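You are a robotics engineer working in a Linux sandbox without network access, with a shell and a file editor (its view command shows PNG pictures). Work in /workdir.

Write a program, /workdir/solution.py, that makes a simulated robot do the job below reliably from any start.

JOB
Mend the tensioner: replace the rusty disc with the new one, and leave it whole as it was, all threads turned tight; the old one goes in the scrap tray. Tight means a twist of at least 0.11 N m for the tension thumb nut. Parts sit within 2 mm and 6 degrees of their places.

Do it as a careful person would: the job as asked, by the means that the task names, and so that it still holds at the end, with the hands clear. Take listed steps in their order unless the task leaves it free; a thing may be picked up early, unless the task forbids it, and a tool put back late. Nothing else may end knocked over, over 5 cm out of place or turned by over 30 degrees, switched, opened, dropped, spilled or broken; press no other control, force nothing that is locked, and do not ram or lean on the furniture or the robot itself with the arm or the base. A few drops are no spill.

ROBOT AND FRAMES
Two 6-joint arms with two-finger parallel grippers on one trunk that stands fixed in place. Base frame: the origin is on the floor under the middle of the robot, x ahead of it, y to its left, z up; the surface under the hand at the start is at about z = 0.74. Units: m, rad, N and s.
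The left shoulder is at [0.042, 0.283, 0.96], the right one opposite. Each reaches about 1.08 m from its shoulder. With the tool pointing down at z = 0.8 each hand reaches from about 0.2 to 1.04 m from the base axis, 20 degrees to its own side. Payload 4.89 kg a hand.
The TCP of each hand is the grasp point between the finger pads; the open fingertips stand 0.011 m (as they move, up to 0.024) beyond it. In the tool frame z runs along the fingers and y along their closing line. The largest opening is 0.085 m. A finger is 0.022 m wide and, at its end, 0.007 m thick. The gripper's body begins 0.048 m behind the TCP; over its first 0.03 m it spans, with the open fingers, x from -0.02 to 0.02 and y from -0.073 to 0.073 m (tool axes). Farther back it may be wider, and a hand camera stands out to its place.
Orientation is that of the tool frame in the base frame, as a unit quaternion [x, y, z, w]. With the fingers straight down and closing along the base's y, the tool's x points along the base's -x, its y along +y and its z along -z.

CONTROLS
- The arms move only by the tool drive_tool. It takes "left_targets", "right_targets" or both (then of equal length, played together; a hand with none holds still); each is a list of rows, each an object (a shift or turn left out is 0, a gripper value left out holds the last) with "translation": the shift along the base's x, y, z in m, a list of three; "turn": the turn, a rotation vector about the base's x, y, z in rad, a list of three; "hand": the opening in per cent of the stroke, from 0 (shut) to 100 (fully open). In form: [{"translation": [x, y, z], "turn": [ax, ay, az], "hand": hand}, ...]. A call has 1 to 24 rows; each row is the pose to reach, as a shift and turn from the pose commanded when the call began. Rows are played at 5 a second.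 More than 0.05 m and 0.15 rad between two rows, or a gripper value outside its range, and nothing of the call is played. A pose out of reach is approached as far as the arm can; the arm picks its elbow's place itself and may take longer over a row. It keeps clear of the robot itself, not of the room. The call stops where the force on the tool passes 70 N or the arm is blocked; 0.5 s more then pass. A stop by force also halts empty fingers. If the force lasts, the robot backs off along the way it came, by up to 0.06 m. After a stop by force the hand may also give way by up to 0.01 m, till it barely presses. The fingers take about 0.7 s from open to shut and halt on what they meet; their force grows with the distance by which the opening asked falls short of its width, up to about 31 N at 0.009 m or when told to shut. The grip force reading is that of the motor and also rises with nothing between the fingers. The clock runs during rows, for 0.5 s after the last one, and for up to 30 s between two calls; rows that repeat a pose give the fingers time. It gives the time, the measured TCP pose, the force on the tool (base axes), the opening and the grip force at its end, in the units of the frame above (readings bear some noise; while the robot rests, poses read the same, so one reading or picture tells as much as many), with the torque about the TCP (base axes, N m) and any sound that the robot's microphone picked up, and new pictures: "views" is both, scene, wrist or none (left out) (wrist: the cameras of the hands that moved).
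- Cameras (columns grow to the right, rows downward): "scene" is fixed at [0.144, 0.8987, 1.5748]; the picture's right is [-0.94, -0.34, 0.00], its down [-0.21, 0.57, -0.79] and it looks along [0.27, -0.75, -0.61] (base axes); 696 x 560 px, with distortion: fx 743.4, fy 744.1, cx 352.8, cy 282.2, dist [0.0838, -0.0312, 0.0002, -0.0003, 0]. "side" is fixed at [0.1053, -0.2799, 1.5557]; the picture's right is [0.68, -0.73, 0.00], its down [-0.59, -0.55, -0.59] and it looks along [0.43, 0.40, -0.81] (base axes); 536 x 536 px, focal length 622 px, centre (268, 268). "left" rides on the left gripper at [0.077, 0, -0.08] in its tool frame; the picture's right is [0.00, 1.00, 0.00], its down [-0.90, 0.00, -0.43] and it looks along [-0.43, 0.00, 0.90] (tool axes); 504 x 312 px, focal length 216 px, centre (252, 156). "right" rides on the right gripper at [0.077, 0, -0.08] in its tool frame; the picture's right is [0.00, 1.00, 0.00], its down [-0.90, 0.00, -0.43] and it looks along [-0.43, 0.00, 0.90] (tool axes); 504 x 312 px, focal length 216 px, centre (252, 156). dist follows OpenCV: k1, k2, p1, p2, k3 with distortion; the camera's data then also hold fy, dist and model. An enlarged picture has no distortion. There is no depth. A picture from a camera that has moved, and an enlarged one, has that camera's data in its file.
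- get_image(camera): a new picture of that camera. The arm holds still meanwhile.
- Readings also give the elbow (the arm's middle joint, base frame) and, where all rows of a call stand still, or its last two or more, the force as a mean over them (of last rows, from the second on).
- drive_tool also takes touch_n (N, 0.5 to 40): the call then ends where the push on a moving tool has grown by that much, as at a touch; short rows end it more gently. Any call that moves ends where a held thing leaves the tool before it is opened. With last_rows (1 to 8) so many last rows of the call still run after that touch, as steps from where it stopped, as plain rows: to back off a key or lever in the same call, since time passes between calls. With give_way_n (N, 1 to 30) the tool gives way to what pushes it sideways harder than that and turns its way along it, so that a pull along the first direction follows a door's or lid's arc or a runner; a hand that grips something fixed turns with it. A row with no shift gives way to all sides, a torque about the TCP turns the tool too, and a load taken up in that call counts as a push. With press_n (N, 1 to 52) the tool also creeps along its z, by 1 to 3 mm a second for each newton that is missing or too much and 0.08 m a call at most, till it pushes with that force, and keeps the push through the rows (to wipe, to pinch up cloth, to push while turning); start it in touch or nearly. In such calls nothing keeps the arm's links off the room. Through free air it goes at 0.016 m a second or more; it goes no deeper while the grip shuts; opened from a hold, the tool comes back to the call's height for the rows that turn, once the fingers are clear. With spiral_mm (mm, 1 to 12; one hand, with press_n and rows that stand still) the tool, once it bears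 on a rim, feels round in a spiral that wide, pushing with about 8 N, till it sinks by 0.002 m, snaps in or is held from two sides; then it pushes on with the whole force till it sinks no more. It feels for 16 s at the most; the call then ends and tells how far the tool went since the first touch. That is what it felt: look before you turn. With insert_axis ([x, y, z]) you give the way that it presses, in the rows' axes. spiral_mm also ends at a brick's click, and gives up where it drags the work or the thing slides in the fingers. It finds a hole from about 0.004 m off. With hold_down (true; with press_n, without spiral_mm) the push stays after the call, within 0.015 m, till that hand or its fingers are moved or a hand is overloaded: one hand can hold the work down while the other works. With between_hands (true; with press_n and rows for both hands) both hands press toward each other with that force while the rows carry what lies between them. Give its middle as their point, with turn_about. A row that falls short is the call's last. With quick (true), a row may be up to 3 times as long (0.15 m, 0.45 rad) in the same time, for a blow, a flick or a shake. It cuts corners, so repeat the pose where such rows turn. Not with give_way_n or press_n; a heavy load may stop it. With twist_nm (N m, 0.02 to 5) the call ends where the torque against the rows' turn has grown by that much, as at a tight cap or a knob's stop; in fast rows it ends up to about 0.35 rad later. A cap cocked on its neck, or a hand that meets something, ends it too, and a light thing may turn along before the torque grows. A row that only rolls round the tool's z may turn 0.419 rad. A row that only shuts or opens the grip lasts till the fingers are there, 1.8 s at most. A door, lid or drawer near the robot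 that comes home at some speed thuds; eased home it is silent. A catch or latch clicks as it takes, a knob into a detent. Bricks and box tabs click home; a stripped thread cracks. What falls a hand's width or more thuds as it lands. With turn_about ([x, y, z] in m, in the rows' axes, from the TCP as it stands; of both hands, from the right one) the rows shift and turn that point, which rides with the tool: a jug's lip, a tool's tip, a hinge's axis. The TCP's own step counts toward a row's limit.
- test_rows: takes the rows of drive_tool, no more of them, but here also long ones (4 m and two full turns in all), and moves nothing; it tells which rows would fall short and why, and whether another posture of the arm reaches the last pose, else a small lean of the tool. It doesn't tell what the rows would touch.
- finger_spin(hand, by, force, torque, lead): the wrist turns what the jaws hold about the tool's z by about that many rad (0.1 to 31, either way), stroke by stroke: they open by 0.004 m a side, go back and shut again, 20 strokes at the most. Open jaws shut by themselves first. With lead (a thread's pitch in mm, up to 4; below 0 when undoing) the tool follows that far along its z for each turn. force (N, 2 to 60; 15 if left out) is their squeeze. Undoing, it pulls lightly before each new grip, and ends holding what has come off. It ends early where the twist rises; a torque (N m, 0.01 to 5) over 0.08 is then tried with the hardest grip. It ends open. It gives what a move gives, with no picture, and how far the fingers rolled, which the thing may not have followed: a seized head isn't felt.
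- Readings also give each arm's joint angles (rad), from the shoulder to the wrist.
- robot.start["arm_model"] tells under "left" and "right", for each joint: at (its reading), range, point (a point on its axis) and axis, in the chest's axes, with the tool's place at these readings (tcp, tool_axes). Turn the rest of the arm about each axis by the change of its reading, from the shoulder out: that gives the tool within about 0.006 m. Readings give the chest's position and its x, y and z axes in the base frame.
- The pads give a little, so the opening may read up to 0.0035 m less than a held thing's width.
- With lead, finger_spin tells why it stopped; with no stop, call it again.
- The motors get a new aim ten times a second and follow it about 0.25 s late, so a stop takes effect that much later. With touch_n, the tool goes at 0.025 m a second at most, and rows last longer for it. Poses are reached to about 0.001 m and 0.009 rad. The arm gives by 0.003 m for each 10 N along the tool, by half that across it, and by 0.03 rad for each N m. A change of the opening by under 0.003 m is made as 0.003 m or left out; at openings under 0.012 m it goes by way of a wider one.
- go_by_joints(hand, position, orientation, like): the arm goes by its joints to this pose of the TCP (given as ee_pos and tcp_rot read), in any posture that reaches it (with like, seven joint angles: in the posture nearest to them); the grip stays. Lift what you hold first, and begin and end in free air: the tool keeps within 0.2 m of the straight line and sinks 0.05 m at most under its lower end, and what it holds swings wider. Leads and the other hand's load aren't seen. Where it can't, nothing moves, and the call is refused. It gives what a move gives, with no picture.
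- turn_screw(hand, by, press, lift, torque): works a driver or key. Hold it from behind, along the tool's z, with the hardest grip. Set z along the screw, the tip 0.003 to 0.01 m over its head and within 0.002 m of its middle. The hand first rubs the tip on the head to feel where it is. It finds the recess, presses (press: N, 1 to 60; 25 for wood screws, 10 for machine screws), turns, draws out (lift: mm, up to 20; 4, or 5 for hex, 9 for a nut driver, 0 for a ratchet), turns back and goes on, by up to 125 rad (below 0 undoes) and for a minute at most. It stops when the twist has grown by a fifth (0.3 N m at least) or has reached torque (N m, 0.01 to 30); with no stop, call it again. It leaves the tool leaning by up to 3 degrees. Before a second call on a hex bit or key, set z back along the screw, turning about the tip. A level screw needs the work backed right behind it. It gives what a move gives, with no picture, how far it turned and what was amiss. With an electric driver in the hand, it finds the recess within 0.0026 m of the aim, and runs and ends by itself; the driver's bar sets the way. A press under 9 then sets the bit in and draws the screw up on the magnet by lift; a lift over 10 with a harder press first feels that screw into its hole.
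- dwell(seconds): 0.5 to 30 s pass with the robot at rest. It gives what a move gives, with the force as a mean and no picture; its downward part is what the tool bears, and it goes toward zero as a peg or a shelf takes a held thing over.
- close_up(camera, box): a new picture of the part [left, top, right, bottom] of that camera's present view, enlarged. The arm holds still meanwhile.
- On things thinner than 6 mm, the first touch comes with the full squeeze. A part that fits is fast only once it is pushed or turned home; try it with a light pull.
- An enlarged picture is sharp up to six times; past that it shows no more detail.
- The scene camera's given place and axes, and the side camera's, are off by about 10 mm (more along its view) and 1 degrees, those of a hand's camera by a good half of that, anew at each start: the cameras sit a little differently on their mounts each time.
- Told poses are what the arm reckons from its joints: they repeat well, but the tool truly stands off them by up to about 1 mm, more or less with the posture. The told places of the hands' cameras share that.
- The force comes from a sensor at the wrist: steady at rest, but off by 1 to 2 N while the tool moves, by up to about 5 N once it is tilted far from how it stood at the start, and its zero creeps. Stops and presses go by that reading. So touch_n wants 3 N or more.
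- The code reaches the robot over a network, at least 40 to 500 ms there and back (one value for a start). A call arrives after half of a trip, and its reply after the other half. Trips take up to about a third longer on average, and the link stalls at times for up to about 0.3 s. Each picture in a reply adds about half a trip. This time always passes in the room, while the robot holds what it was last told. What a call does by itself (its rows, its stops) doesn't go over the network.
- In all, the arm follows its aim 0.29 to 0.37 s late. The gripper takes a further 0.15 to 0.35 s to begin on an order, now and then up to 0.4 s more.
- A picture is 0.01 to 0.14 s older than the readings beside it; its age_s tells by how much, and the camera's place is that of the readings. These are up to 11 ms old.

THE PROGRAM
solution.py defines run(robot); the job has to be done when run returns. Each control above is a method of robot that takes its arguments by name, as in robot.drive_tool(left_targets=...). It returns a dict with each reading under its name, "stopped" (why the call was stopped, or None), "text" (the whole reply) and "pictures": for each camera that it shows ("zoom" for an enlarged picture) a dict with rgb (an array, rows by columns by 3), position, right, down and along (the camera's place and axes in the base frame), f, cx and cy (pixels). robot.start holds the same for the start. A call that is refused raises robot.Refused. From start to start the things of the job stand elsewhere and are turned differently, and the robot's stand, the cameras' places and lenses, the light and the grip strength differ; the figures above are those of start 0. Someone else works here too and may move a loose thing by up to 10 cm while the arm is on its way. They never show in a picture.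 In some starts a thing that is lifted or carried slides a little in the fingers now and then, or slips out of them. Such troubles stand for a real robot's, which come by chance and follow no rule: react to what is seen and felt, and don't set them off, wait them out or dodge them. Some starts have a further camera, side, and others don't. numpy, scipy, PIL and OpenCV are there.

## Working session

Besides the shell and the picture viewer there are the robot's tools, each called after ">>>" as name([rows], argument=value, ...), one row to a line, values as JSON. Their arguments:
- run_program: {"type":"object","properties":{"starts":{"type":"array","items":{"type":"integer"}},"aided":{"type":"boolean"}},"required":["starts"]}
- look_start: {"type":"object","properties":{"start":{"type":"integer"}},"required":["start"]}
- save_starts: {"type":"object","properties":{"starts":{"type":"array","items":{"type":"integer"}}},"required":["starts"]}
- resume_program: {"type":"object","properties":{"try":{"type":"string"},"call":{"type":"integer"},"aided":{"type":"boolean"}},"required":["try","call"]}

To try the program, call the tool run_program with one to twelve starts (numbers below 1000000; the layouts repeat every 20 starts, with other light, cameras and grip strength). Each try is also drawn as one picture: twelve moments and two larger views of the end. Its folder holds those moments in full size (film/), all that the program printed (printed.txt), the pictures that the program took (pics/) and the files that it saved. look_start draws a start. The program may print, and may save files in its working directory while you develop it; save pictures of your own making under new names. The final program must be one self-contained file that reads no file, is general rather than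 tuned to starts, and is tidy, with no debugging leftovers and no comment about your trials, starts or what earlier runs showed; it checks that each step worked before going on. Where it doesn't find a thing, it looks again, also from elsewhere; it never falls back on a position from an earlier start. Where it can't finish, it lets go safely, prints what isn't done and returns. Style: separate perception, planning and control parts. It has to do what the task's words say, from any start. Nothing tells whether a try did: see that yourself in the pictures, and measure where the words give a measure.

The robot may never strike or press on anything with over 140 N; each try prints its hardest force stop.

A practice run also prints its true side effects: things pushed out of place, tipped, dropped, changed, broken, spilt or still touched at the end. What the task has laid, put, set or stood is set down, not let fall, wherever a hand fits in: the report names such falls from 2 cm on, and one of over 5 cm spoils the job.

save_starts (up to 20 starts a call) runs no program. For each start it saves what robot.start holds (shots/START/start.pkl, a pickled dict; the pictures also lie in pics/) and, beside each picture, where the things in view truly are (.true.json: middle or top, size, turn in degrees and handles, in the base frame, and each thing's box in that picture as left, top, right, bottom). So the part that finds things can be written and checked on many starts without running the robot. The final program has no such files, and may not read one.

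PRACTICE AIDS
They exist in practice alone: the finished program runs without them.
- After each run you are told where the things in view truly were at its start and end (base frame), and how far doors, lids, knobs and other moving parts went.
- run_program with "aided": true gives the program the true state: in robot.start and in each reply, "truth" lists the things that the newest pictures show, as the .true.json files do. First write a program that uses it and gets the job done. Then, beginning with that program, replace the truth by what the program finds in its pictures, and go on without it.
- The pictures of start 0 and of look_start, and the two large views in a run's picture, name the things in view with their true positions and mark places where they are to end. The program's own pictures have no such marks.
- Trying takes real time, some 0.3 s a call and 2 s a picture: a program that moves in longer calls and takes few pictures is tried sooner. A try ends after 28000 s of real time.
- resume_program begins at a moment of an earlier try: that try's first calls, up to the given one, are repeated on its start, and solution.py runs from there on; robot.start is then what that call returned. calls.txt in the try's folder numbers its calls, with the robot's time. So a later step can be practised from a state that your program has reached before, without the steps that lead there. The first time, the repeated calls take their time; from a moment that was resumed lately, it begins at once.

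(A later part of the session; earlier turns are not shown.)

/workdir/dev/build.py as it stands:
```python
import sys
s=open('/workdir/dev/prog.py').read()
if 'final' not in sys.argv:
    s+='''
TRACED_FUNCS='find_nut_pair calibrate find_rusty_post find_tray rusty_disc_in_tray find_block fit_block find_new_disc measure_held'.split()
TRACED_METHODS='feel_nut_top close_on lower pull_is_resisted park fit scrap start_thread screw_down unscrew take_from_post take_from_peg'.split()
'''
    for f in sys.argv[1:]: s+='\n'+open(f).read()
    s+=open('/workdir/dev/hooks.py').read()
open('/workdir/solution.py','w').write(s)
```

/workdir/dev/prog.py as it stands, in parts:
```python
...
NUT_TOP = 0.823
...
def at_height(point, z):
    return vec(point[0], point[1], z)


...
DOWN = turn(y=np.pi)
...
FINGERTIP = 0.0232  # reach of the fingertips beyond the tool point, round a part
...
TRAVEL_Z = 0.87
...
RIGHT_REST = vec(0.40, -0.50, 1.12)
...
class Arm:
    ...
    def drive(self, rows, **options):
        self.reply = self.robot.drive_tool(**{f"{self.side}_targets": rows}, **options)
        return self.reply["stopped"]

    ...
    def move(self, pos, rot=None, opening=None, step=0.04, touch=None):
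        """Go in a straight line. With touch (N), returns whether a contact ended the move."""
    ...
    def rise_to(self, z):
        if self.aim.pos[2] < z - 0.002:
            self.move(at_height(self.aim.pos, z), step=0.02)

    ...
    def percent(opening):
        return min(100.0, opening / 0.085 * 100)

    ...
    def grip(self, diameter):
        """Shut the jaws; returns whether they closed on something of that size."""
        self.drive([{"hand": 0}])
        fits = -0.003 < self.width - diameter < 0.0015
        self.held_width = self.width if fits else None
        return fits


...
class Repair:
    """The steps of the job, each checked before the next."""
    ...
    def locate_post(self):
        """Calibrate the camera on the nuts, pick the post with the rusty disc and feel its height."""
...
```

>>> run_program(starts=[60,61,62,63,64,65,66,67,68,69,70,71])

```text
start 60: the program ran to its end; ended at 497 s after 249 calls; force stops 0; side effects: none; picture: runs/017_start60/film.png
truly, at the start (base frame, m): disc middle [0.458, 0.129, 0.764], turned -110.0 degrees; disc middle [0.565, 0.014, 0.783], turned -90.0 degrees; release washer middle [0.565, 0.014, 0.788], turned -90.0 degrees; tension spring middle [0.565, 0.014, 0.8], turned -90.0 degrees; disc middle [0.565, -0.054, 0.778], turned -90.0 degrees; disc middle [0.565, -0.054, 0.783], turned -90.0 degrees; release washer middle [0.565, -0.054, 0.788], turned -90.0 degrees; tension spring middle [0.565, -0.054, 0.8], turned -90.0 degrees; tension thumb nut middle [0.565, 0.014, 0.816], turned -90.0 degrees; tension thumb nut middle [0.565, -0.054, 0.816], turned -90.0 degrees; rusty disc middle [0.565, 0.014, 0.778], turned -90.0 degrees; scrap tray top [0.442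, -0.093, 0.744], turned 179.0 degrees; eyelet anvil middle [0.51, -0.335, 0.76], turned -90.0 degrees; die spring middle [0.605, -0.365, 0.762], turned -90.0 degrees; hook anvil middle [0.51, -0.375, 0.76], turned -90.0 degrees; eyelet anvil middle [0.51, -0.415, 0.76], turned -90.0 degrees
truly, at the end (base frame, m): disc middle [0.565, 0.014, 0.778], turned -135.0 degrees; disc middle [0.565, 0.014, 0.783], turned -90.0 degrees; release washer middle [0.565, 0.014, 0.788], turned -90.0 degrees; tension spring middle [0.565, 0.014, 0.8], turned -90.0 degrees; disc middle [0.565, -0.054, 0.778], turned -90.0 degrees; disc middle [0.565, -0.054, 0.783], turned -90.0 degrees; release washer middle [0.565, -0.054, 0.788], turned -90.0 degrees; tension spring middle [0.565, -0.054, 0.8], turned -90.0 degrees; tension thumb nut middle [0.565, 0.014, 0.816], turned 3.0 degrees; tension thumb nut middle [0.565, -0.054, 0.816], turned -90.0 degrees; rusty disc middle [0.443, -0.093, 0.746], turned -90.0 degrees; scrap tray top [0.442, -0.093, 0.744], turned 179.0 degrees; peg block middle [0.496, 0.164, 0.755], turned -110.0 degrees; eyelet anvil middle [0.51, -0.455, 0.76], turned -90.0 degrees; eyelet anvil middle [0.51, -0.415, 0.76], turned -90.0 degrees; scrap tray middle [0.442, -0.093, 0.751], turned 179.0 degrees
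The tensioner is mended and the rusty disc lies in the scrap tray.
calls 249 sim 497.2 real 650

start 61: the program ran to its end; ended at 470 s after 248 calls; force stops 0; side effects: none; picture: runs/017_start61/film.png
truly, at the start (base frame, m): disc middle [0.452, 0.133, 0.764], turned -91.0 degrees; disc middle [0.565, 0.014, 0.783], turned -90.0 degrees; release washer middle [0.565, 0.014, 0.788], turned -90.0 degrees; tension spring middle [0.565, 0.014, 0.8], turned -90.0 degrees; disc middle [0.565, -0.054, 0.778], turned -90.0 degrees; disc middle [0.565, -0.054, 0.783], turned -90.0 degrees; release washer middle [0.565, -0.054, 0.788], turned -90.0 degrees; tension spring middle [0.565, -0.054, 0.8], turned -90.0 degrees; tension thumb nut middle [0.565, 0.014, 0.816], turned -90.0 degrees; tension thumb nut middle [0.565, -0.054, 0.816], turned -90.0 degrees; rusty disc middle [0.565, 0.014, 0.778], turned -90.0 degrees; scrap tray top [0.448, -0.09, 0.744], turned -83.0 degrees; die spring middle [0.605, -0.365, 0.762], turned -90.0 degrees; eyelet anvil middle [0.51, -0.335, 0.76], turned -90.0 degrees; die spring middle [0.605, -0.43, 0.762], turned -90.0 degrees; hook anvil middle [0.51, -0.375, 0.76], turned -90.0 degrees
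truly, at the end (base frame, m): disc middle [0.564, 0.014, 0.778], turned -136.0 degrees; disc middle [0.565, 0.014, 0.783], turned -90.0 degrees; release washer middle [0.565, 0.013, 0.788], turned -74.0 degrees; tension spring middle [0.565, 0.014, 0.8], turned -91.0 degrees; disc middle [0.565, -0.054, 0.778], turned -90.0 degrees; disc middle [0.565, -0.054, 0.783], turned -90.0 degrees; release washer middle [0.565, -0.054, 0.788], turned -90.0 degrees; tension spring middle [0.565, -0.054, 0.8], turned -90.0 degrees; tension thumb nut middle [0.565, 0.014, 0.816], turned -2.0 degrees; tension thumb nut middle [0.565, -0.054, 0.816], turned -90.0 degrees; rusty disc middle [0.449, -0.092, 0.746], turned -90.0 degrees; scrap tray top [0.448, -0.09, 0.744], turned -83.0 degrees; peg block middle [0.477, 0.177, 0.755], turned -91.0 degrees; eyelet anvil middle [0.51, -0.455, 0.76], turned -90.0 degrees; scrap tray middle [0.448, -0.09, 0.751], turned -83.0 degrees; eyelet anvil middle [0.51, -0.415, 0.76], turned -90.0 degrees
The tensioner is mended and the rusty disc lies in the scrap tray.
calls 248 sim 470.1 real 607

start 62: the program ran to its end; ended at 463 s after 248 calls; force stops 0; side effects: none; picture: runs/017_start62/film.png
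truly, at the start (base frame, m): disc middle [0.562, 0.223, 0.764], turned -95.0 degrees; disc middle [0.565, 0.064, 0.783], turned -90.0 degrees; release washer middle [0.565, 0.064, 0.788], turned -90.0 degrees; tension spring middle [0.565, 0.064, 0.8], turned -90.0 degrees; disc middle [0.565, -0.004, 0.778], turned -90.0 degrees; disc middle [0.565, -0.004, 0.783], turned -90.0 degrees; release washer middle [0.565, -0.004, 0.788], turned -90.0 degrees; tension spring middle [0.565, -0.004, 0.8], turned -90.0 degrees; tension thumb nut middle [0.565, 0.064, 0.816], turned -90.0 degrees; tension thumb nut middle [0.565, -0.004, 0.816], turned -90.0 degrees; rusty disc middle [0.565, 0.064, 0.778], turned -90.0 degrees; scrap tray top [0.599, -0.136, 0.744], turned -129.0 degrees; peg block middle [0.59, 0.265, 0.755], turned -95.0 degrees; eyelet anvil middle [0.51, -0.285, 0.76], turned -90.0 degrees; scrap tray middle [0.599, -0.136, 0.751], turned -129.0 degrees; hook anvil middle [0.51, -0.325, 0.76], turned -90.0 degrees
truly, at the end (base frame, m): disc middle [0.565, 0.063, 0.778], turned -135.0 degrees; disc middle [0.565, 0.063, 0.783], turned -90.0 degrees; release washer middle [0.565, 0.064, 0.788], turned -90.0 degrees; tension spring middle [0.565, 0.064, 0.8], turned -90.0 degrees; disc middle [0.565, -0.004, 0.778], turned -90.0 degrees; disc middle [0.565, -0.004, 0.783], turned -90.0 degrees; release washer middle [0.565, -0.004, 0.788], turned -90.0 degrees; tension spring middle [0.565, -0.004, 0.8], turned -90.0 degrees; tension thumb nut middle [0.565, 0.064, 0.816], turned 6.0 degrees; tension thumb nut middle [0.565, -0.004, 0.816], turned -90.0 degrees; rusty disc middle [0.6, -0.135, 0.746], turned -90.0 degrees; scrap tray top [0.599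, -0.136, 0.744], turned -129.0 degrees; eyelet anvil middle [0.51, -0.405, 0.76], turned -90.0 degrees; eyelet anvil middle [0.51, -0.365, 0.76], turned -90.0 degrees; hook anvil middle [0.51, -0.325, 0.76], turned -90.0 degrees; anvil block middle [0.51, -0.345, 0.747], turned -90.0 degrees
The tensioner is mended and the rusty disc lies in the scrap tray.
calls 248 sim 462.6 real 634

start 63: the program ran to its end; ended at 538 s after 248 calls; force stops 0; side effects: none; picture: runs/017_start63/film.png
truly, at the start (base frame, m): disc middle [0.513, 0.164, 0.764], turned -90.0 degrees; disc middle [0.565, 0.014, 0.783], turned -90.0 degrees; release washer middle [0.565, 0.014, 0.788], turned -90.0 degrees; tension spring middle [0.565, 0.014, 0.8], turned -90.0 degrees; disc middle [0.565, -0.054, 0.778], turned -90.0 degrees; disc middle [0.565, -0.054, 0.783], turned -90.0 degrees; release washer middle [0.565, -0.054, 0.788], turned -90.0 degrees; tension spring middle [0.565, -0.054, 0.8], turned -90.0 degrees; tension thumb nut middle [0.565, 0.014, 0.816], turned -90.0 degrees; tension thumb nut middle [0.565, -0.054, 0.816], turned -90.0 degrees; rusty disc middle [0.565, 0.014, 0.778], turned -90.0 degrees; scrap tray top [0.536, -0.223, 0.744], turned -75.0 degrees; scrap tray middle [0.536, -0.223, 0.751], turned -75.0 degrees; peg block middle [0.537, 0.209, 0.755], turned -90.0 degrees; eyelet anvil middle [0.51, -0.335, 0.76], turned -90.0 degrees; die spring middle [0.605, -0.365, 0.762], turned -90.0 degrees
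truly, at the end (base frame, m): disc middle [0.565, 0.013, 0.778], turned -46.0 degrees; disc middle [0.564, 0.014, 0.783], turned -90.0 degrees; release washer middle [0.564, 0.014, 0.788], turned -90.0 degrees; tension spring middle [0.564, 0.014, 0.8], turned -90.0 degrees; disc middle [0.565, -0.054, 0.778], turned -90.0 degrees; disc middle [0.565, -0.054, 0.783], turned -90.0 degrees; release washer middle [0.565, -0.054, 0.788], turned -90.0 degrees; tension spring middle [0.565, -0.054, 0.8], turned -90.0 degrees; tension thumb nut middle [0.565, 0.014, 0.816], turned 1.0 degrees; tension thumb nut middle [0.565, -0.054, 0.816], turned -90.0 degrees; rusty disc middle [0.537, -0.223, 0.746], turned -90.0 degrees; scrap tray top [0.536, -0.223, 0.744], turned -75.0 degrees; eyelet anvil middle [0.51, -0.455, 0.76], turned -90.0 degrees; eyelet anvil middle [0.51, -0.415, 0.76], turned -90.0 degrees; peg block middle [0.537, 0.209, 0.755], turned -90.0 degrees; hook anvil middle [0.51, -0.375, 0.76], turned -90.0 degrees
The tensioner is mended and the rusty disc lies in the scrap tray.
calls 248 sim 538.2 real 671

start 64: the program ran to its end; ended at 497 s after 248 calls; force stops 0; side effects: none; picture: runs/017_start64/film.png
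truly, at the start (base frame, m): disc middle [0.474, 0.185, 0.764], turned -73.0 degrees; disc middle [0.565, 0.064, 0.783], turned -90.0 degrees; release washer middle [0.565, 0.064, 0.788], turned -90.0 degrees; tension spring middle [0.565, 0.064, 0.8], turned -90.0 degrees; disc middle [0.565, -0.004, 0.778], turned -90.0 degrees; disc middle [0.565, -0.004, 0.783], turned -90.0 degrees; release washer middle [0.565, -0.004, 0.788], turned -90.0 degrees; tension spring middle [0.565, -0.004, 0.8], turned -90.0 degrees; tension thumb nut middle [0.565, 0.064, 0.816], turned -90.0 degrees; tension thumb nut middle [0.565, -0.004, 0.816], turned -90.0 degrees; rusty disc middle [0.565, 0.064, 0.778], turned -90.0 degrees; scrap tray top [0.448, -0.032, 0.744], turned -77.0 degrees; leaflet middle [0.758, 0.123, 0.873], turned -90.0 degrees; peg block middle [0.484, 0.235, 0.755], turned -73.0 degrees; scrap tray middle [0.448, -0.032, 0.751], turned -77.0 degrees; eyelet anvil middle [0.51, -0.285, 0.76], turned -90.0 degrees
truly, at the end (base frame, m): disc middle [0.566, 0.064, 0.778], turned -45.0 degrees; disc middle [0.565, 0.064, 0.783], turned -90.0 degrees; release washer middle [0.565, 0.064, 0.788], turned -91.0 degrees; tension spring middle [0.565, 0.064, 0.8], turned -90.0 degrees; disc middle [0.565, -0.004, 0.778], turned -90.0 degrees; disc middle [0.565, -0.004, 0.783], turned -90.0 degrees; release washer middle [0.565, -0.004, 0.788], turned -90.0 degrees; tension spring middle [0.565, -0.004, 0.8], turned -90.0 degrees; tension thumb nut middle [0.565, 0.064, 0.816], turned 9.0 degrees; tension thumb nut middle [0.565, -0.004, 0.816], turned -90.0 degrees; rusty disc middle [0.449, -0.032, 0.746], turned -90.0 degrees; scrap tray top [0.448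, -0.032, 0.744], turned -77.0 degrees; scrap tray middle [0.448, -0.032, 0.751], turned -77.0 degrees; eyelet anvil middle [0.51, -0.405, 0.76], turned -90.0 degrees; leaflet middle [0.758, 0.123, 0.873], turned -90.0 degrees; eyelet anvil middle [0.51, -0.365, 0.76], turned -90.0 degrees
The tensioner is mended and the rusty disc lies in the scrap tray.
calls 248 sim 497.1 real 655

start 65: the program ran to its end; ended at 532 s after 253 calls; force stops 0; side effects: none; picture: runs/017_start65/film.png
truly, at the start (base frame, m): disc middle [0.416, 0.202, 0.764], turned -116.0 degrees; disc middle [0.565, 0.064, 0.783], turned -90.0 degrees; release washer middle [0.565, 0.064, 0.788], turned -90.0 degrees; tension spring middle [0.565, 0.064, 0.8], turned -90.0 degrees; disc middle [0.565, -0.004, 0.778], turned -90.0 degrees; disc middle [0.565, -0.004, 0.783], turned -90.0 degrees; release washer middle [0.565, -0.004, 0.788], turned -90.0 degrees; tension spring middle [0.565, -0.004, 0.8], turned -90.0 degrees; tension thumb nut middle [0.565, 0.064, 0.816], turned -90.0 degrees; tension thumb nut middle [0.565, -0.004, 0.816], turned -90.0 degrees; rusty disc middle [0.565, 0.064, 0.778], turned -90.0 degrees; scrap tray top [0.554, -0.149, 0.744], turned -55.0 degrees; scrap tray middle [0.554, -0.149, 0.751], turned -55.0 degrees; eyelet anvil middle [0.51, -0.285, 0.76], turned -90.0 degrees; peg block middle [0.457, 0.232, 0.755], turned -116.0 degrees; die spring middle [0.605, -0.315, 0.762], turned -90.0 degrees
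truly, at the end (base frame, m): disc middle [0.565, 0.064, 0.778], turned -147.0 degrees; disc middle [0.565, 0.064, 0.783], turned -90.0 degrees; release washer middle [0.565, 0.064, 0.788], turned -77.0 degrees; tension spring middle [0.564, 0.064, 0.8], turned -121.0 degrees; disc middle [0.565, -0.004, 0.778], turned -90.0 degrees; disc middle [0.565, -0.004, 0.783], turned -90.0 degrees; release washer middle [0.565, -0.004, 0.788], turned -90.0 degrees; tension spring middle [0.565, -0.004, 0.8], turned -90.0 degrees; tension thumb nut middle [0.565, 0.064, 0.816], turned 3.0 degrees; tension thumb nut middle [0.565, -0.004, 0.816], turned -90.0 degrees; rusty disc middle [0.555, -0.151, 0.746], turned -90.0 degrees; scrap tray top [0.554, -0.149, 0.744], turned -55.0 degrees; eyelet anvil middle [0.51, -0.405, 0.76], turned -90.0 degrees; peg block middle [0.457, 0.232, 0.755], turned -116.0 degrees; eyelet anvil middle [0.51, -0.365, 0.76], turned -90.0 degrees; scrap tray middle [0.554, -0.149, 0.751], turned -55.0 degrees
The tensioner is mended and the rusty disc lies in the scrap tray.
calls 253 sim 531.5 real 674

start 66: the program ran to its end; ended at 471 s after 248 calls; force stops 0; side effects: none; picture: runs/017_start66/film.png
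truly, at the start (base frame, m): disc middle [0.441, 0.159, 0.764], turned -105.0 degrees; disc middle [0.565, 0.064, 0.783], turned -90.0 degrees; release washer middle [0.565, 0.064, 0.788], turned -90.0 degrees; tension spring middle [0.565, 0.064, 0.8], turned -90.0 degrees; disc middle [0.565, -0.004, 0.778], turned -90.0 degrees; disc middle [0.565, -0.004, 0.783], turned -90.0 degrees; release washer middle [0.565, -0.004, 0.788], turned -90.0 degrees; tension spring middle [0.565, -0.004, 0.8], turned -90.0 degrees; tension thumb nut middle [0.565, 0.064, 0.816], turned -90.0 degrees; tension thumb nut middle [0.565, -0.004, 0.816], turned -90.0 degrees; rusty disc middle [0.565, 0.064, 0.778], turned -90.0 degrees; scrap tray top [0.471, -0.16, 0.744], turned -57.0 degrees; eyelet anvil middle [0.51, -0.285, 0.76], turned -90.0 degrees; scrap tray middle [0.471, -0.16, 0.751], turned -57.0 degrees; hook anvil middle [0.51, -0.325, 0.76], turned -90.0 degrees; die spring middle [0.605, -0.315, 0.762], turned -90.0 degrees
truly, at the end (base frame, m): disc middle [0.565, 0.064, 0.778], turned -136.0 degrees; disc middle [0.565, 0.064, 0.783], turned -90.0 degrees; release washer middle [0.565, 0.063, 0.788], turned -91.0 degrees; tension spring middle [0.565, 0.065, 0.8], turned -90.0 degrees; disc middle [0.565, -0.004, 0.778], turned -90.0 degrees; disc middle [0.565, -0.004, 0.783], turned -90.0 degrees; release washer middle [0.565, -0.004, 0.788], turned -90.0 degrees; tension spring middle [0.565, -0.004, 0.8], turned -90.0 degrees; tension thumb nut middle [0.565, 0.064, 0.816], turned 8.0 degrees; tension thumb nut middle [0.565, -0.004, 0.816], turned -90.0 degrees; rusty disc middle [0.471, -0.161, 0.746], turned -90.0 degrees; scrap tray top [0.471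, -0.16, 0.744], turned -57.0 degrees; peg block middle [0.475, 0.196, 0.755], turned -105.0 degrees; eyelet anvil middle [0.51, -0.405, 0.76], turned -90.0 degrees; eyelet anvil middle [0.51, -0.365, 0.76], turned -90.0 degrees; scrap tray middle [0.471, -0.16, 0.751], turned -57.0 degrees
The tensioner is mended and the rusty disc lies in the scrap tray.
calls 248 sim 470.9 real 601

start 67: the program ran to its end; ended at 471 s after 248 calls; force stops 0; side effects: none; picture: runs/017_start67/film.png
truly, at the start (base frame, m): disc middle [0.532, 0.139, 0.764], turned -94.0 degrees; disc middle [0.565, 0.014, 0.783], turned -90.0 degrees; release washer middle [0.565, 0.014, 0.788], turned -90.0 degrees; tension spring middle [0.565, 0.014, 0.8], turned -90.0 degrees; disc middle [0.565, -0.054, 0.778], turned -90.0 degrees; disc middle [0.565, -0.054, 0.783], turned -90.0 degrees; release washer middle [0.565, -0.054, 0.788], turned -90.0 degrees; tension spring middle [0.565, -0.054, 0.8], turned -90.0 degrees; tension thumb nut middle [0.565, 0.014, 0.816], turned -90.0 degrees; tension thumb nut middle [0.565, -0.054, 0.816], turned -90.0 degrees; rusty disc middle [0.565, 0.014, 0.778], turned -90.0 degrees; scrap tray top [0.596, -0.182, 0.744], turned -77.0 degrees; die spring middle [0.605, -0.365, 0.762], turned -90.0 degrees; die spring middle [0.605, -0.43, 0.762], turned -90.0 degrees; eyelet anvil middle [0.51, -0.335, 0.76], turned -90.0 degrees; hook anvil middle [0.51, -0.375, 0.76], turned -90.0 degrees
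truly, at the end (base frame, m): disc middle [0.565, 0.013, 0.778], turned -135.0 degrees; disc middle [0.565, 0.014, 0.783], turned -90.0 degrees; release washer middle [0.564, 0.014, 0.788], turned -90.0 degrees; tension spring middle [0.565, 0.014, 0.8], turned -90.0 degrees; disc middle [0.565, -0.054, 0.778], turned -90.0 degrees; disc middle [0.565, -0.054, 0.783], turned -90.0 degrees; release washer middle [0.565, -0.054, 0.788], turned -90.0 degrees; tension spring middle [0.565, -0.054, 0.8], turned -90.0 degrees; tension thumb nut middle [0.565, 0.014, 0.816], turned 5.0 degrees; tension thumb nut middle [0.565, -0.054, 0.816], turned -90.0 degrees; rusty disc middle [0.596, -0.182, 0.746], turned -90.0 degrees; scrap tray top [0.596, -0.182, 0.744], turned -77.0 degrees; eyelet anvil middle [0.51, -0.455, 0.76], turned -90.0 degrees; eyelet anvil middle [0.51, -0.415, 0.76], turned -90.0 degrees; peg block middle [0.559, 0.182, 0.755], turned -94.0 degrees; hook anvil middle [0.51, -0.375, 0.76], turned -90.0 degrees
The tensioner is mended and the rusty disc lies in the scrap tray.
calls 248 sim 471.2 real 609

start 68: the program ran to its end; ended at 530 s after 248 calls; force stops 0; side effects: none; picture: runs/017_start68/film.png
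truly, at the start (base frame, m): disc middle [0.523, 0.211, 0.764], turned -102.0 degrees; disc middle [0.565, 0.064, 0.783], turned -90.0 degrees; release washer middle [0.565, 0.064, 0.788], turned -90.0 degrees; tension spring middle [0.565, 0.064, 0.8], turned -90.0 degrees; disc middle [0.565, -0.004, 0.778], turned -90.0 degrees; disc middle [0.565, -0.004, 0.783], turned -90.0 degrees; release washer middle [0.565, -0.004, 0.788], turned -90.0 degrees; tension spring middle [0.565, -0.004, 0.8], turned -90.0 degrees; tension thumb nut middle [0.565, 0.064, 0.816], turned -90.0 degrees; tension thumb nut middle [0.565, -0.004, 0.816], turned -90.0 degrees; rusty disc middle [0.565, 0.064, 0.778], turned -90.0 degrees; scrap tray top [0.596, -0.167, 0.744], turned -82.0 degrees; peg block middle [0.556, 0.249, 0.755], turned -102.0 degrees; eyelet anvil middle [0.51, -0.285, 0.76], turned -90.0 degrees; hook anvil middle [0.51, -0.325, 0.76], turned -90.0 degrees; die spring middle [0.605, -0.315, 0.762], turned -90.0 degrees
truly, at the end (base frame, m): disc middle [0.565, 0.064, 0.778], turned -135.0 degrees; disc middle [0.565, 0.064, 0.783], turned -90.0 degrees; release washer middle [0.565, 0.064, 0.788], turned -90.0 degrees; tension spring middle [0.564, 0.064, 0.8], turned -90.0 degrees; disc middle [0.565, -0.004, 0.778], turned -90.0 degrees; disc middle [0.565, -0.004, 0.783], turned -90.0 degrees; release washer middle [0.565, -0.004, 0.788], turned -90.0 degrees; tension spring middle [0.565, -0.004, 0.8], turned -90.0 degrees; tension thumb nut middle [0.565, 0.064, 0.816], turned 8.0 degrees; tension thumb nut middle [0.565, -0.004, 0.816], turned -90.0 degrees; rusty disc middle [0.596, -0.167, 0.746], turned -90.0 degrees; scrap tray top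 [0.596, -0.167, 0.744], turned -82.0 degrees; eyelet anvil middle [0.51, -0.405, 0.76], turned -90.0 degrees; eyelet anvil middle [0.51, -0.365, 0.76], turned -90.0 degrees; peg block middle [0.556, 0.249, 0.755], turned -102.0 degrees; hook anvil middle [0.51, -0.325, 0.76], turned -90.0 degrees
The tensioner is mended and the rusty disc lies in the scrap tray.
calls 248 sim 529.5 real 636

start 69: the program ran to its end; ended at 452 s after 248 calls; force stops 0; side effects: none; picture: runs/017_start69/film.png
truly, at the start (base frame, m): disc middle [0.458, 0.164, 0.764], turned -61.0 degrees; disc middle [0.565, 0.064, 0.783], turned -90.0 degrees; release washer middle [0.565, 0.064, 0.788], turned -90.0 degrees; tension spring middle [0.565, 0.064, 0.8], turned -90.0 degrees; disc middle [0.565, -0.004, 0.778], turned -90.0 degrees; disc middle [0.565, -0.004, 0.783], turned -90.0 degrees; release washer middle [0.565, -0.004, 0.788], turned -90.0 degrees; tension spring middle [0.565, -0.004, 0.8], turned -90.0 degrees; tension thumb nut middle [0.565, 0.064, 0.816], turned -90.0 degrees; tension thumb nut middle [0.565, -0.004, 0.816], turned -90.0 degrees; rusty disc middle [0.565, 0.064, 0.778], turned -90.0 degrees; scrap tray top [0.542, -0.161, 0.744], turned -86.0 degrees; scrap tray middle [0.542, -0.161, 0.751], turned -86.0 degrees; eyelet anvil middle [0.51, -0.285, 0.76], turned -90.0 degrees; die spring middle [0.605, -0.315, 0.762], turned -90.0 degrees; hook anvil middle [0.51, -0.325, 0.76], turned -90.0 degrees
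truly, at the end (base frame, m): disc middle [0.565, 0.064, 0.778], turned -44.0 degrees; disc middle [0.565, 0.064, 0.783], turned -90.0 degrees; release washer middle [0.565, 0.064, 0.788], turned -90.0 degrees; tension spring middle [0.565, 0.064, 0.8], turned -90.0 degrees; disc middle [0.565, -0.004, 0.778], turned -90.0 degrees; disc middle [0.565, -0.004, 0.783], turned -90.0 degrees; release washer middle [0.565, -0.004, 0.788], turned -90.0 degrees; tension spring middle [0.565, -0.004, 0.8], turned -90.0 degrees; tension thumb nut middle [0.565, 0.064, 0.816], turned 15.0 degrees; tension thumb nut middle [0.565, -0.004, 0.816], turned -90.0 degrees; rusty disc middle [0.543, -0.161, 0.746], turned -90.0 degrees; scrap tray top [0.542, -0.161, 0.744], turned -86.0 degrees; eyelet anvil middle [0.51, -0.405, 0.76], turned -90.0 degrees; peg block middle [0.458, 0.215, 0.755], turned -61.0 degrees; eyelet anvil middle [0.51, -0.365, 0.76], turned -90.0 degrees; hook anvil middle [0.51, -0.325, 0.76], turned -90.0 degrees
The tensioner is mended and the rusty disc lies in the scrap tray.
calls 248 sim 452.1 real 589

start 70: the program ran to its end; ended at 550 s after 248 calls; force stops 0; side effects: none; picture: runs/017_start70/film.png
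truly, at the start (base frame, m): disc middle [0.634, 0.199, 0.764], turned -56.0 degrees; disc middle [0.565, 0.064, 0.783], turned -90.0 degrees; release washer middle [0.565, 0.064, 0.788], turned -90.0 degrees; tension spring middle [0.565, 0.064, 0.8], turned -90.0 degrees; disc middle [0.565, -0.004, 0.778], turned -90.0 degrees; disc middle [0.565, -0.004, 0.783], turned -90.0 degrees; release washer middle [0.565, -0.004, 0.788], turned -90.0 degrees; tension spring middle [0.565, -0.004, 0.8], turned -90.0 degrees; tension thumb nut middle [0.565, 0.064, 0.816], turned -90.0 degrees; tension thumb nut middle [0.565, -0.004, 0.816], turned -90.0 degrees; rusty disc middle [0.565, 0.064, 0.778], turned -90.0 degrees; scrap tray top [0.42, -0.026, 0.744], turned 36.0 degrees; peg block middle [0.629, 0.25, 0.755], turned -56.0 degrees; leaflet middle [0.793, -0.108, 0.873], turned -91.0 degrees; eyelet anvil middle [0.51, -0.285, 0.76], turned -90.0 degrees; die spring middle [0.605, -0.315, 0.762], turned -90.0 degrees
truly, at the end (base frame, m): disc middle [0.565, 0.063, 0.778], turned -45.0 degrees; disc middle [0.565, 0.064, 0.783], turned -89.0 degrees; release washer middle [0.565, 0.064, 0.788], turned -90.0 degrees; tension spring middle [0.565, 0.064, 0.8], turned -90.0 degrees; disc middle [0.565, -0.004, 0.778], turned -90.0 degrees; disc middle [0.565, -0.004, 0.783], turned -90.0 degrees; release washer middle [0.565, -0.004, 0.788], turned -90.0 degrees; tension spring middle [0.565, -0.004, 0.8], turned -90.0 degrees; tension thumb nut middle [0.565, 0.064, 0.816], turned 9.0 degrees; tension thumb nut middle [0.565, -0.004, 0.816], turned -90.0 degrees; rusty disc middle [0.42, -0.025, 0.746], turned -90.0 degrees; scrap tray top [0.42, -0.026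, 0.744], turned 36.0 degrees; scrap tray middle [0.42, -0.026, 0.751], turned 36.0 degrees; eyelet anvil middle [0.51, -0.405, 0.76], turned -90.0 degrees; eyelet anvil middle [0.51, -0.365, 0.76], turned -90.0 degrees; hook anvil middle [0.51, -0.325, 0.76], turned -90.0 degrees
The tensioner is mended and the rusty disc lies in the scrap tray.
calls 248 sim 550.0 real 702

start 71: the program ran to its end; ended at 462 s after 249 calls; force stops 0; side effects: none; picture: runs/017_start71/film.png
truly, at the start (base frame, m): disc middle [0.496, 0.188, 0.764], turned -106.0 degrees; disc middle [0.565, 0.064, 0.783], turned -90.0 degrees; release washer middle [0.565, 0.064, 0.788], turned -90.0 degrees; tension spring middle [0.565, 0.064, 0.8], turned -90.0 degrees; disc middle [0.565, -0.004, 0.778], turned -90.0 degrees; disc middle [0.565, -0.004, 0.783], turned -90.0 degrees; release washer middle [0.565, -0.004, 0.788], turned -90.0 degrees; tension spring middle [0.565, -0.004, 0.8], turned -90.0 degrees; tension thumb nut middle [0.565, 0.064, 0.816], turned -90.0 degrees; tension thumb nut middle [0.565, -0.004, 0.816], turned -90.0 degrees; rusty disc middle [0.565, 0.064, 0.778], turned -90.0 degrees; scrap tray top [0.532, -0.155, 0.744], turned 132.0 degrees; die spring middle [0.605, -0.315, 0.762], turned -90.0 degrees; die spring middle [0.605, -0.38, 0.762], turned -90.0 degrees; peg block middle [0.532, 0.225, 0.755], turned -106.0 degrees; eyelet anvil middle [0.51, -0.285, 0.76], turned -90.0 degrees
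truly, at the end (base frame, m): disc middle [0.564, 0.064, 0.778], turned -135.0 degrees; disc middle [0.565, 0.064, 0.783], turned -90.0 degrees; release washer middle [0.565, 0.064, 0.788], turned -93.0 degrees; tension spring middle [0.565, 0.064, 0.8], turned -91.0 degrees; disc middle [0.565, -0.004, 0.778], turned -90.0 degrees; disc middle [0.565, -0.004, 0.783], turned -90.0 degrees; release washer middle [0.565, -0.004, 0.788], turned -90.0 degrees; tension spring middle [0.565, -0.004, 0.8], turned -90.0 degrees; tension thumb nut middle [0.565, 0.064, 0.816], turned 6.0 degrees; tension thumb nut middle [0.565, -0.004, 0.816], turned -90.0 degrees; rusty disc middle [0.532, -0.156, 0.746], turned -90.0 degrees; scrap tray top [0.532, -0.155, 0.744], turned 132.0 degrees; eyelet anvil middle [0.51, -0.405, 0.76], turned -90.0 degrees; peg block middle [0.531, 0.225, 0.755], turned -106.0 degrees; eyelet anvil middle [0.51, -0.365, 0.76], turned -90.0 degrees; scrap tray middle [0.532, -0.155, 0.751], turned 132.0 degrees
The tensioner is mended and the rusty disc lies in the scrap tray.
calls 249 sim 461.9 real 602
```

```bash
cd /workdir && python3 dev/ana.py runs/017_start6[05] runs/017_start71 | cut -c1-330; cp dev/prog.py dev/prog_v2.py
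cat > dev/x_slip.py <<'EOF'
def run(robot):
    r=Repair(robot); r.idle_arm.move(RIGHT_REST); r.locate_post(); arm=r.arm
    arm.rise_to(TRAVEL_Z); arm.move(at_height(r.post,TRAVEL_Z),DOWN,0.035)
    arm.move(at_height(r.post,NUT_TOP-0.003+FINGERTIP)); arm.grip(0.026)
    arm.drive([{"hand":arm.percent(0.024)}]); arm.drive([{"hand":0}])
    print(arm.width)
    arm.drive([{"translation":[0,0,0.01*k]} for k in range(1,9)])
    print(arm.reply['text'])
    arm.drive([{"hand":0}]); print(arm.width)
EOF
python3 dev/build.py dev/x_slip.py
```

```text
60 cal 0.86 0.90 top 0.8232 0.8228 blk [1.8 1.2] q0.63 tray [2. 2.] spin 9.303 hq0.74 
     th:-0.6,20.9 sp:+0.1,24.9 wa:-1.0,25.1 up:-0.9,22.9 ne:-0.1,20.8 up:-0.0,20.9 wa:-0.4,21.4 sp:-0.0,24.9 th:-0.5,20.3 th:-0.6,20.5
     618 617 612 614 756 817 873 909 145
65 cal 0.85 0.88 top 0.8231 0.8229 blk [2.1 0.8] q0.64 tray [1. 2.] spin 9.268 hq0.71 
     th:-0.7,20.9 sp:-0.2,24.6 wa:-0.4,24.4 up:+0.1,22.7 ne:+0.2,20.2 up:-0.4,20.6 wa:-0.3,20.6 sp:-0.1,23.6 th:+0.0,17.8 th:-0.1,17.9
     619 623 617 619 759 814 879 914 146
71 cal 0.85 0.85 top 0.8240 0.8229 blk [1.6 1.2] q0.61 tray [4. 2.] spin 9.32 hq0.72 
     th:-1.2,20.9 sp:-0.1,24.7 wa:-1.1,25.2 up:-0.5,23.3 ne:-0.8,21.0 up:-0.1,20.7 wa:-0.5,21.6 sp:+0.6,24.5 th:-0.0,20.7 th:-0.1,20.8
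     618 618 611 616 756 818 880 913 146
```

>>> run_program(starts=[0])

```text
start 0: the program ran to its end; ended at 46 s after 28 calls; force stops 0; side effects: none; picture: runs/018_start0/film.png
truly, at the start (base frame, m): disc middle [0.458, 0.129, 0.764], turned -110.0 degrees; disc middle [0.565, 0.014, 0.783], turned -90.0 degrees; release washer middle [0.565, 0.014, 0.788], turned -90.0 degrees; tension spring middle [0.565, 0.014, 0.8], turned -90.0 degrees; disc middle [0.565, -0.054, 0.778], turned -90.0 degrees; disc middle [0.565, -0.054, 0.783], turned -90.0 degrees; release washer middle [0.565, -0.054, 0.788], turned -90.0 degrees; tension spring middle [0.565, -0.054, 0.8], turned -90.0 degrees; tension thumb nut middle [0.565, 0.014, 0.816], turned -90.0 degrees; tension thumb nut middle [0.565, -0.054, 0.816], turned -90.0 degrees; rusty disc middle [0.565, 0.014, 0.778], turned -90.0 degrees; scrap tray top [0.442, -0.093, 0.744], turned 179.0 degrees; peg block middle [0.496, 0.164, 0.755], turned -110.0 degrees; scrap tray middle [0.442, -0.093, 0.751], turned 179.0 degrees; eyelet anvil middle [0.51, -0.335, 0.76], turned -90.0 degrees; die spring middle [0.605, -0.365, 0.762], turned -90.0 degrees
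truly, at the end (base frame, m): disc middle [0.458, 0.129, 0.764], turned -110.0 degrees; disc middle [0.565, 0.014, 0.783], turned -90.0 degrees; release washer middle [0.565, 0.014, 0.788], turned -90.0 degrees; tension spring middle [0.565, 0.014, 0.8], turned -90.0 degrees; disc middle [0.565, -0.054, 0.778], turned -90.0 degrees; disc middle [0.565, -0.054, 0.783], turned -90.0 degrees; release washer middle [0.565, -0.054, 0.788], turned -90.0 degrees; tension spring middle [0.565, -0.054, 0.8], turned -90.0 degrees; tension thumb nut middle [0.565, 0.014, 0.816], turned -90.0 degrees; tension thumb nut middle [0.565, -0.054, 0.816], turned -90.0 degrees; rusty disc middle [0.565, 0.014, 0.778], turned -90.0 degrees; scrap tray top [0.442, -0.093, 0.744], turned 179.0 degrees; scrap tray middle [0.442, -0.093, 0.751], turned 179.0 degrees; peg block middle [0.496, 0.164, 0.755], turned -110.0 degrees; leaflet middle [0.803, 0.031, 0.873], turned -92.0 degrees; eyelet anvil middle [0.51, -0.335, 0.76], turned -90.0 degrees
0.0256
t: 45.1
left_ee_pos: [0.5645, 0.0146, 0.8651]
left_tcp_rot: [0.0, 1.0, -0.001, 0.001]
left_force: [0.0, 0.6, -0.4]
left_torque: [-0.07, 0.02, 0.0]
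left_gripper_width: 0.0148
left_finger_force: 0.9
left_joint angles: [0.468, 0.517, 0.0, 1.658, 2.178, 1.569, 0.468]
left_elbow: [0.2441, 0.319, 1.3298]
right_ee_pos: [0.4, -0.4996, 1.1206]
right_tcp_rot: [0.0, 1.0, 0.0, 0.0]
right_force: [-0.9, 0.5, -0.2]
right_torque: [-0.06, -0.13, -0.01]
right_gripper_width: 0.0852
right_finger_force: 0.0
right_joint angles: [-0.625, -0.41, 0.0, 1.95, 1.539, 1.571, -0.625]
right_elbow: [-0.0728, -0.315, 1.3502]
left joints allow a turn about the tool's z of: [3.491, -2.443]
chest position: [-0.0001, 0.0001, 0.9601]
chest axes: [[1.0, 0.0, 0.0], [0.0, 1.0, 0.0], [0.0, 0.0, 1.0]]
stopped in row 3 (left hand): the held thing left the tool; the commanded pose is now the measured one
0.0
calls 28 sim 46.0 real 72
```

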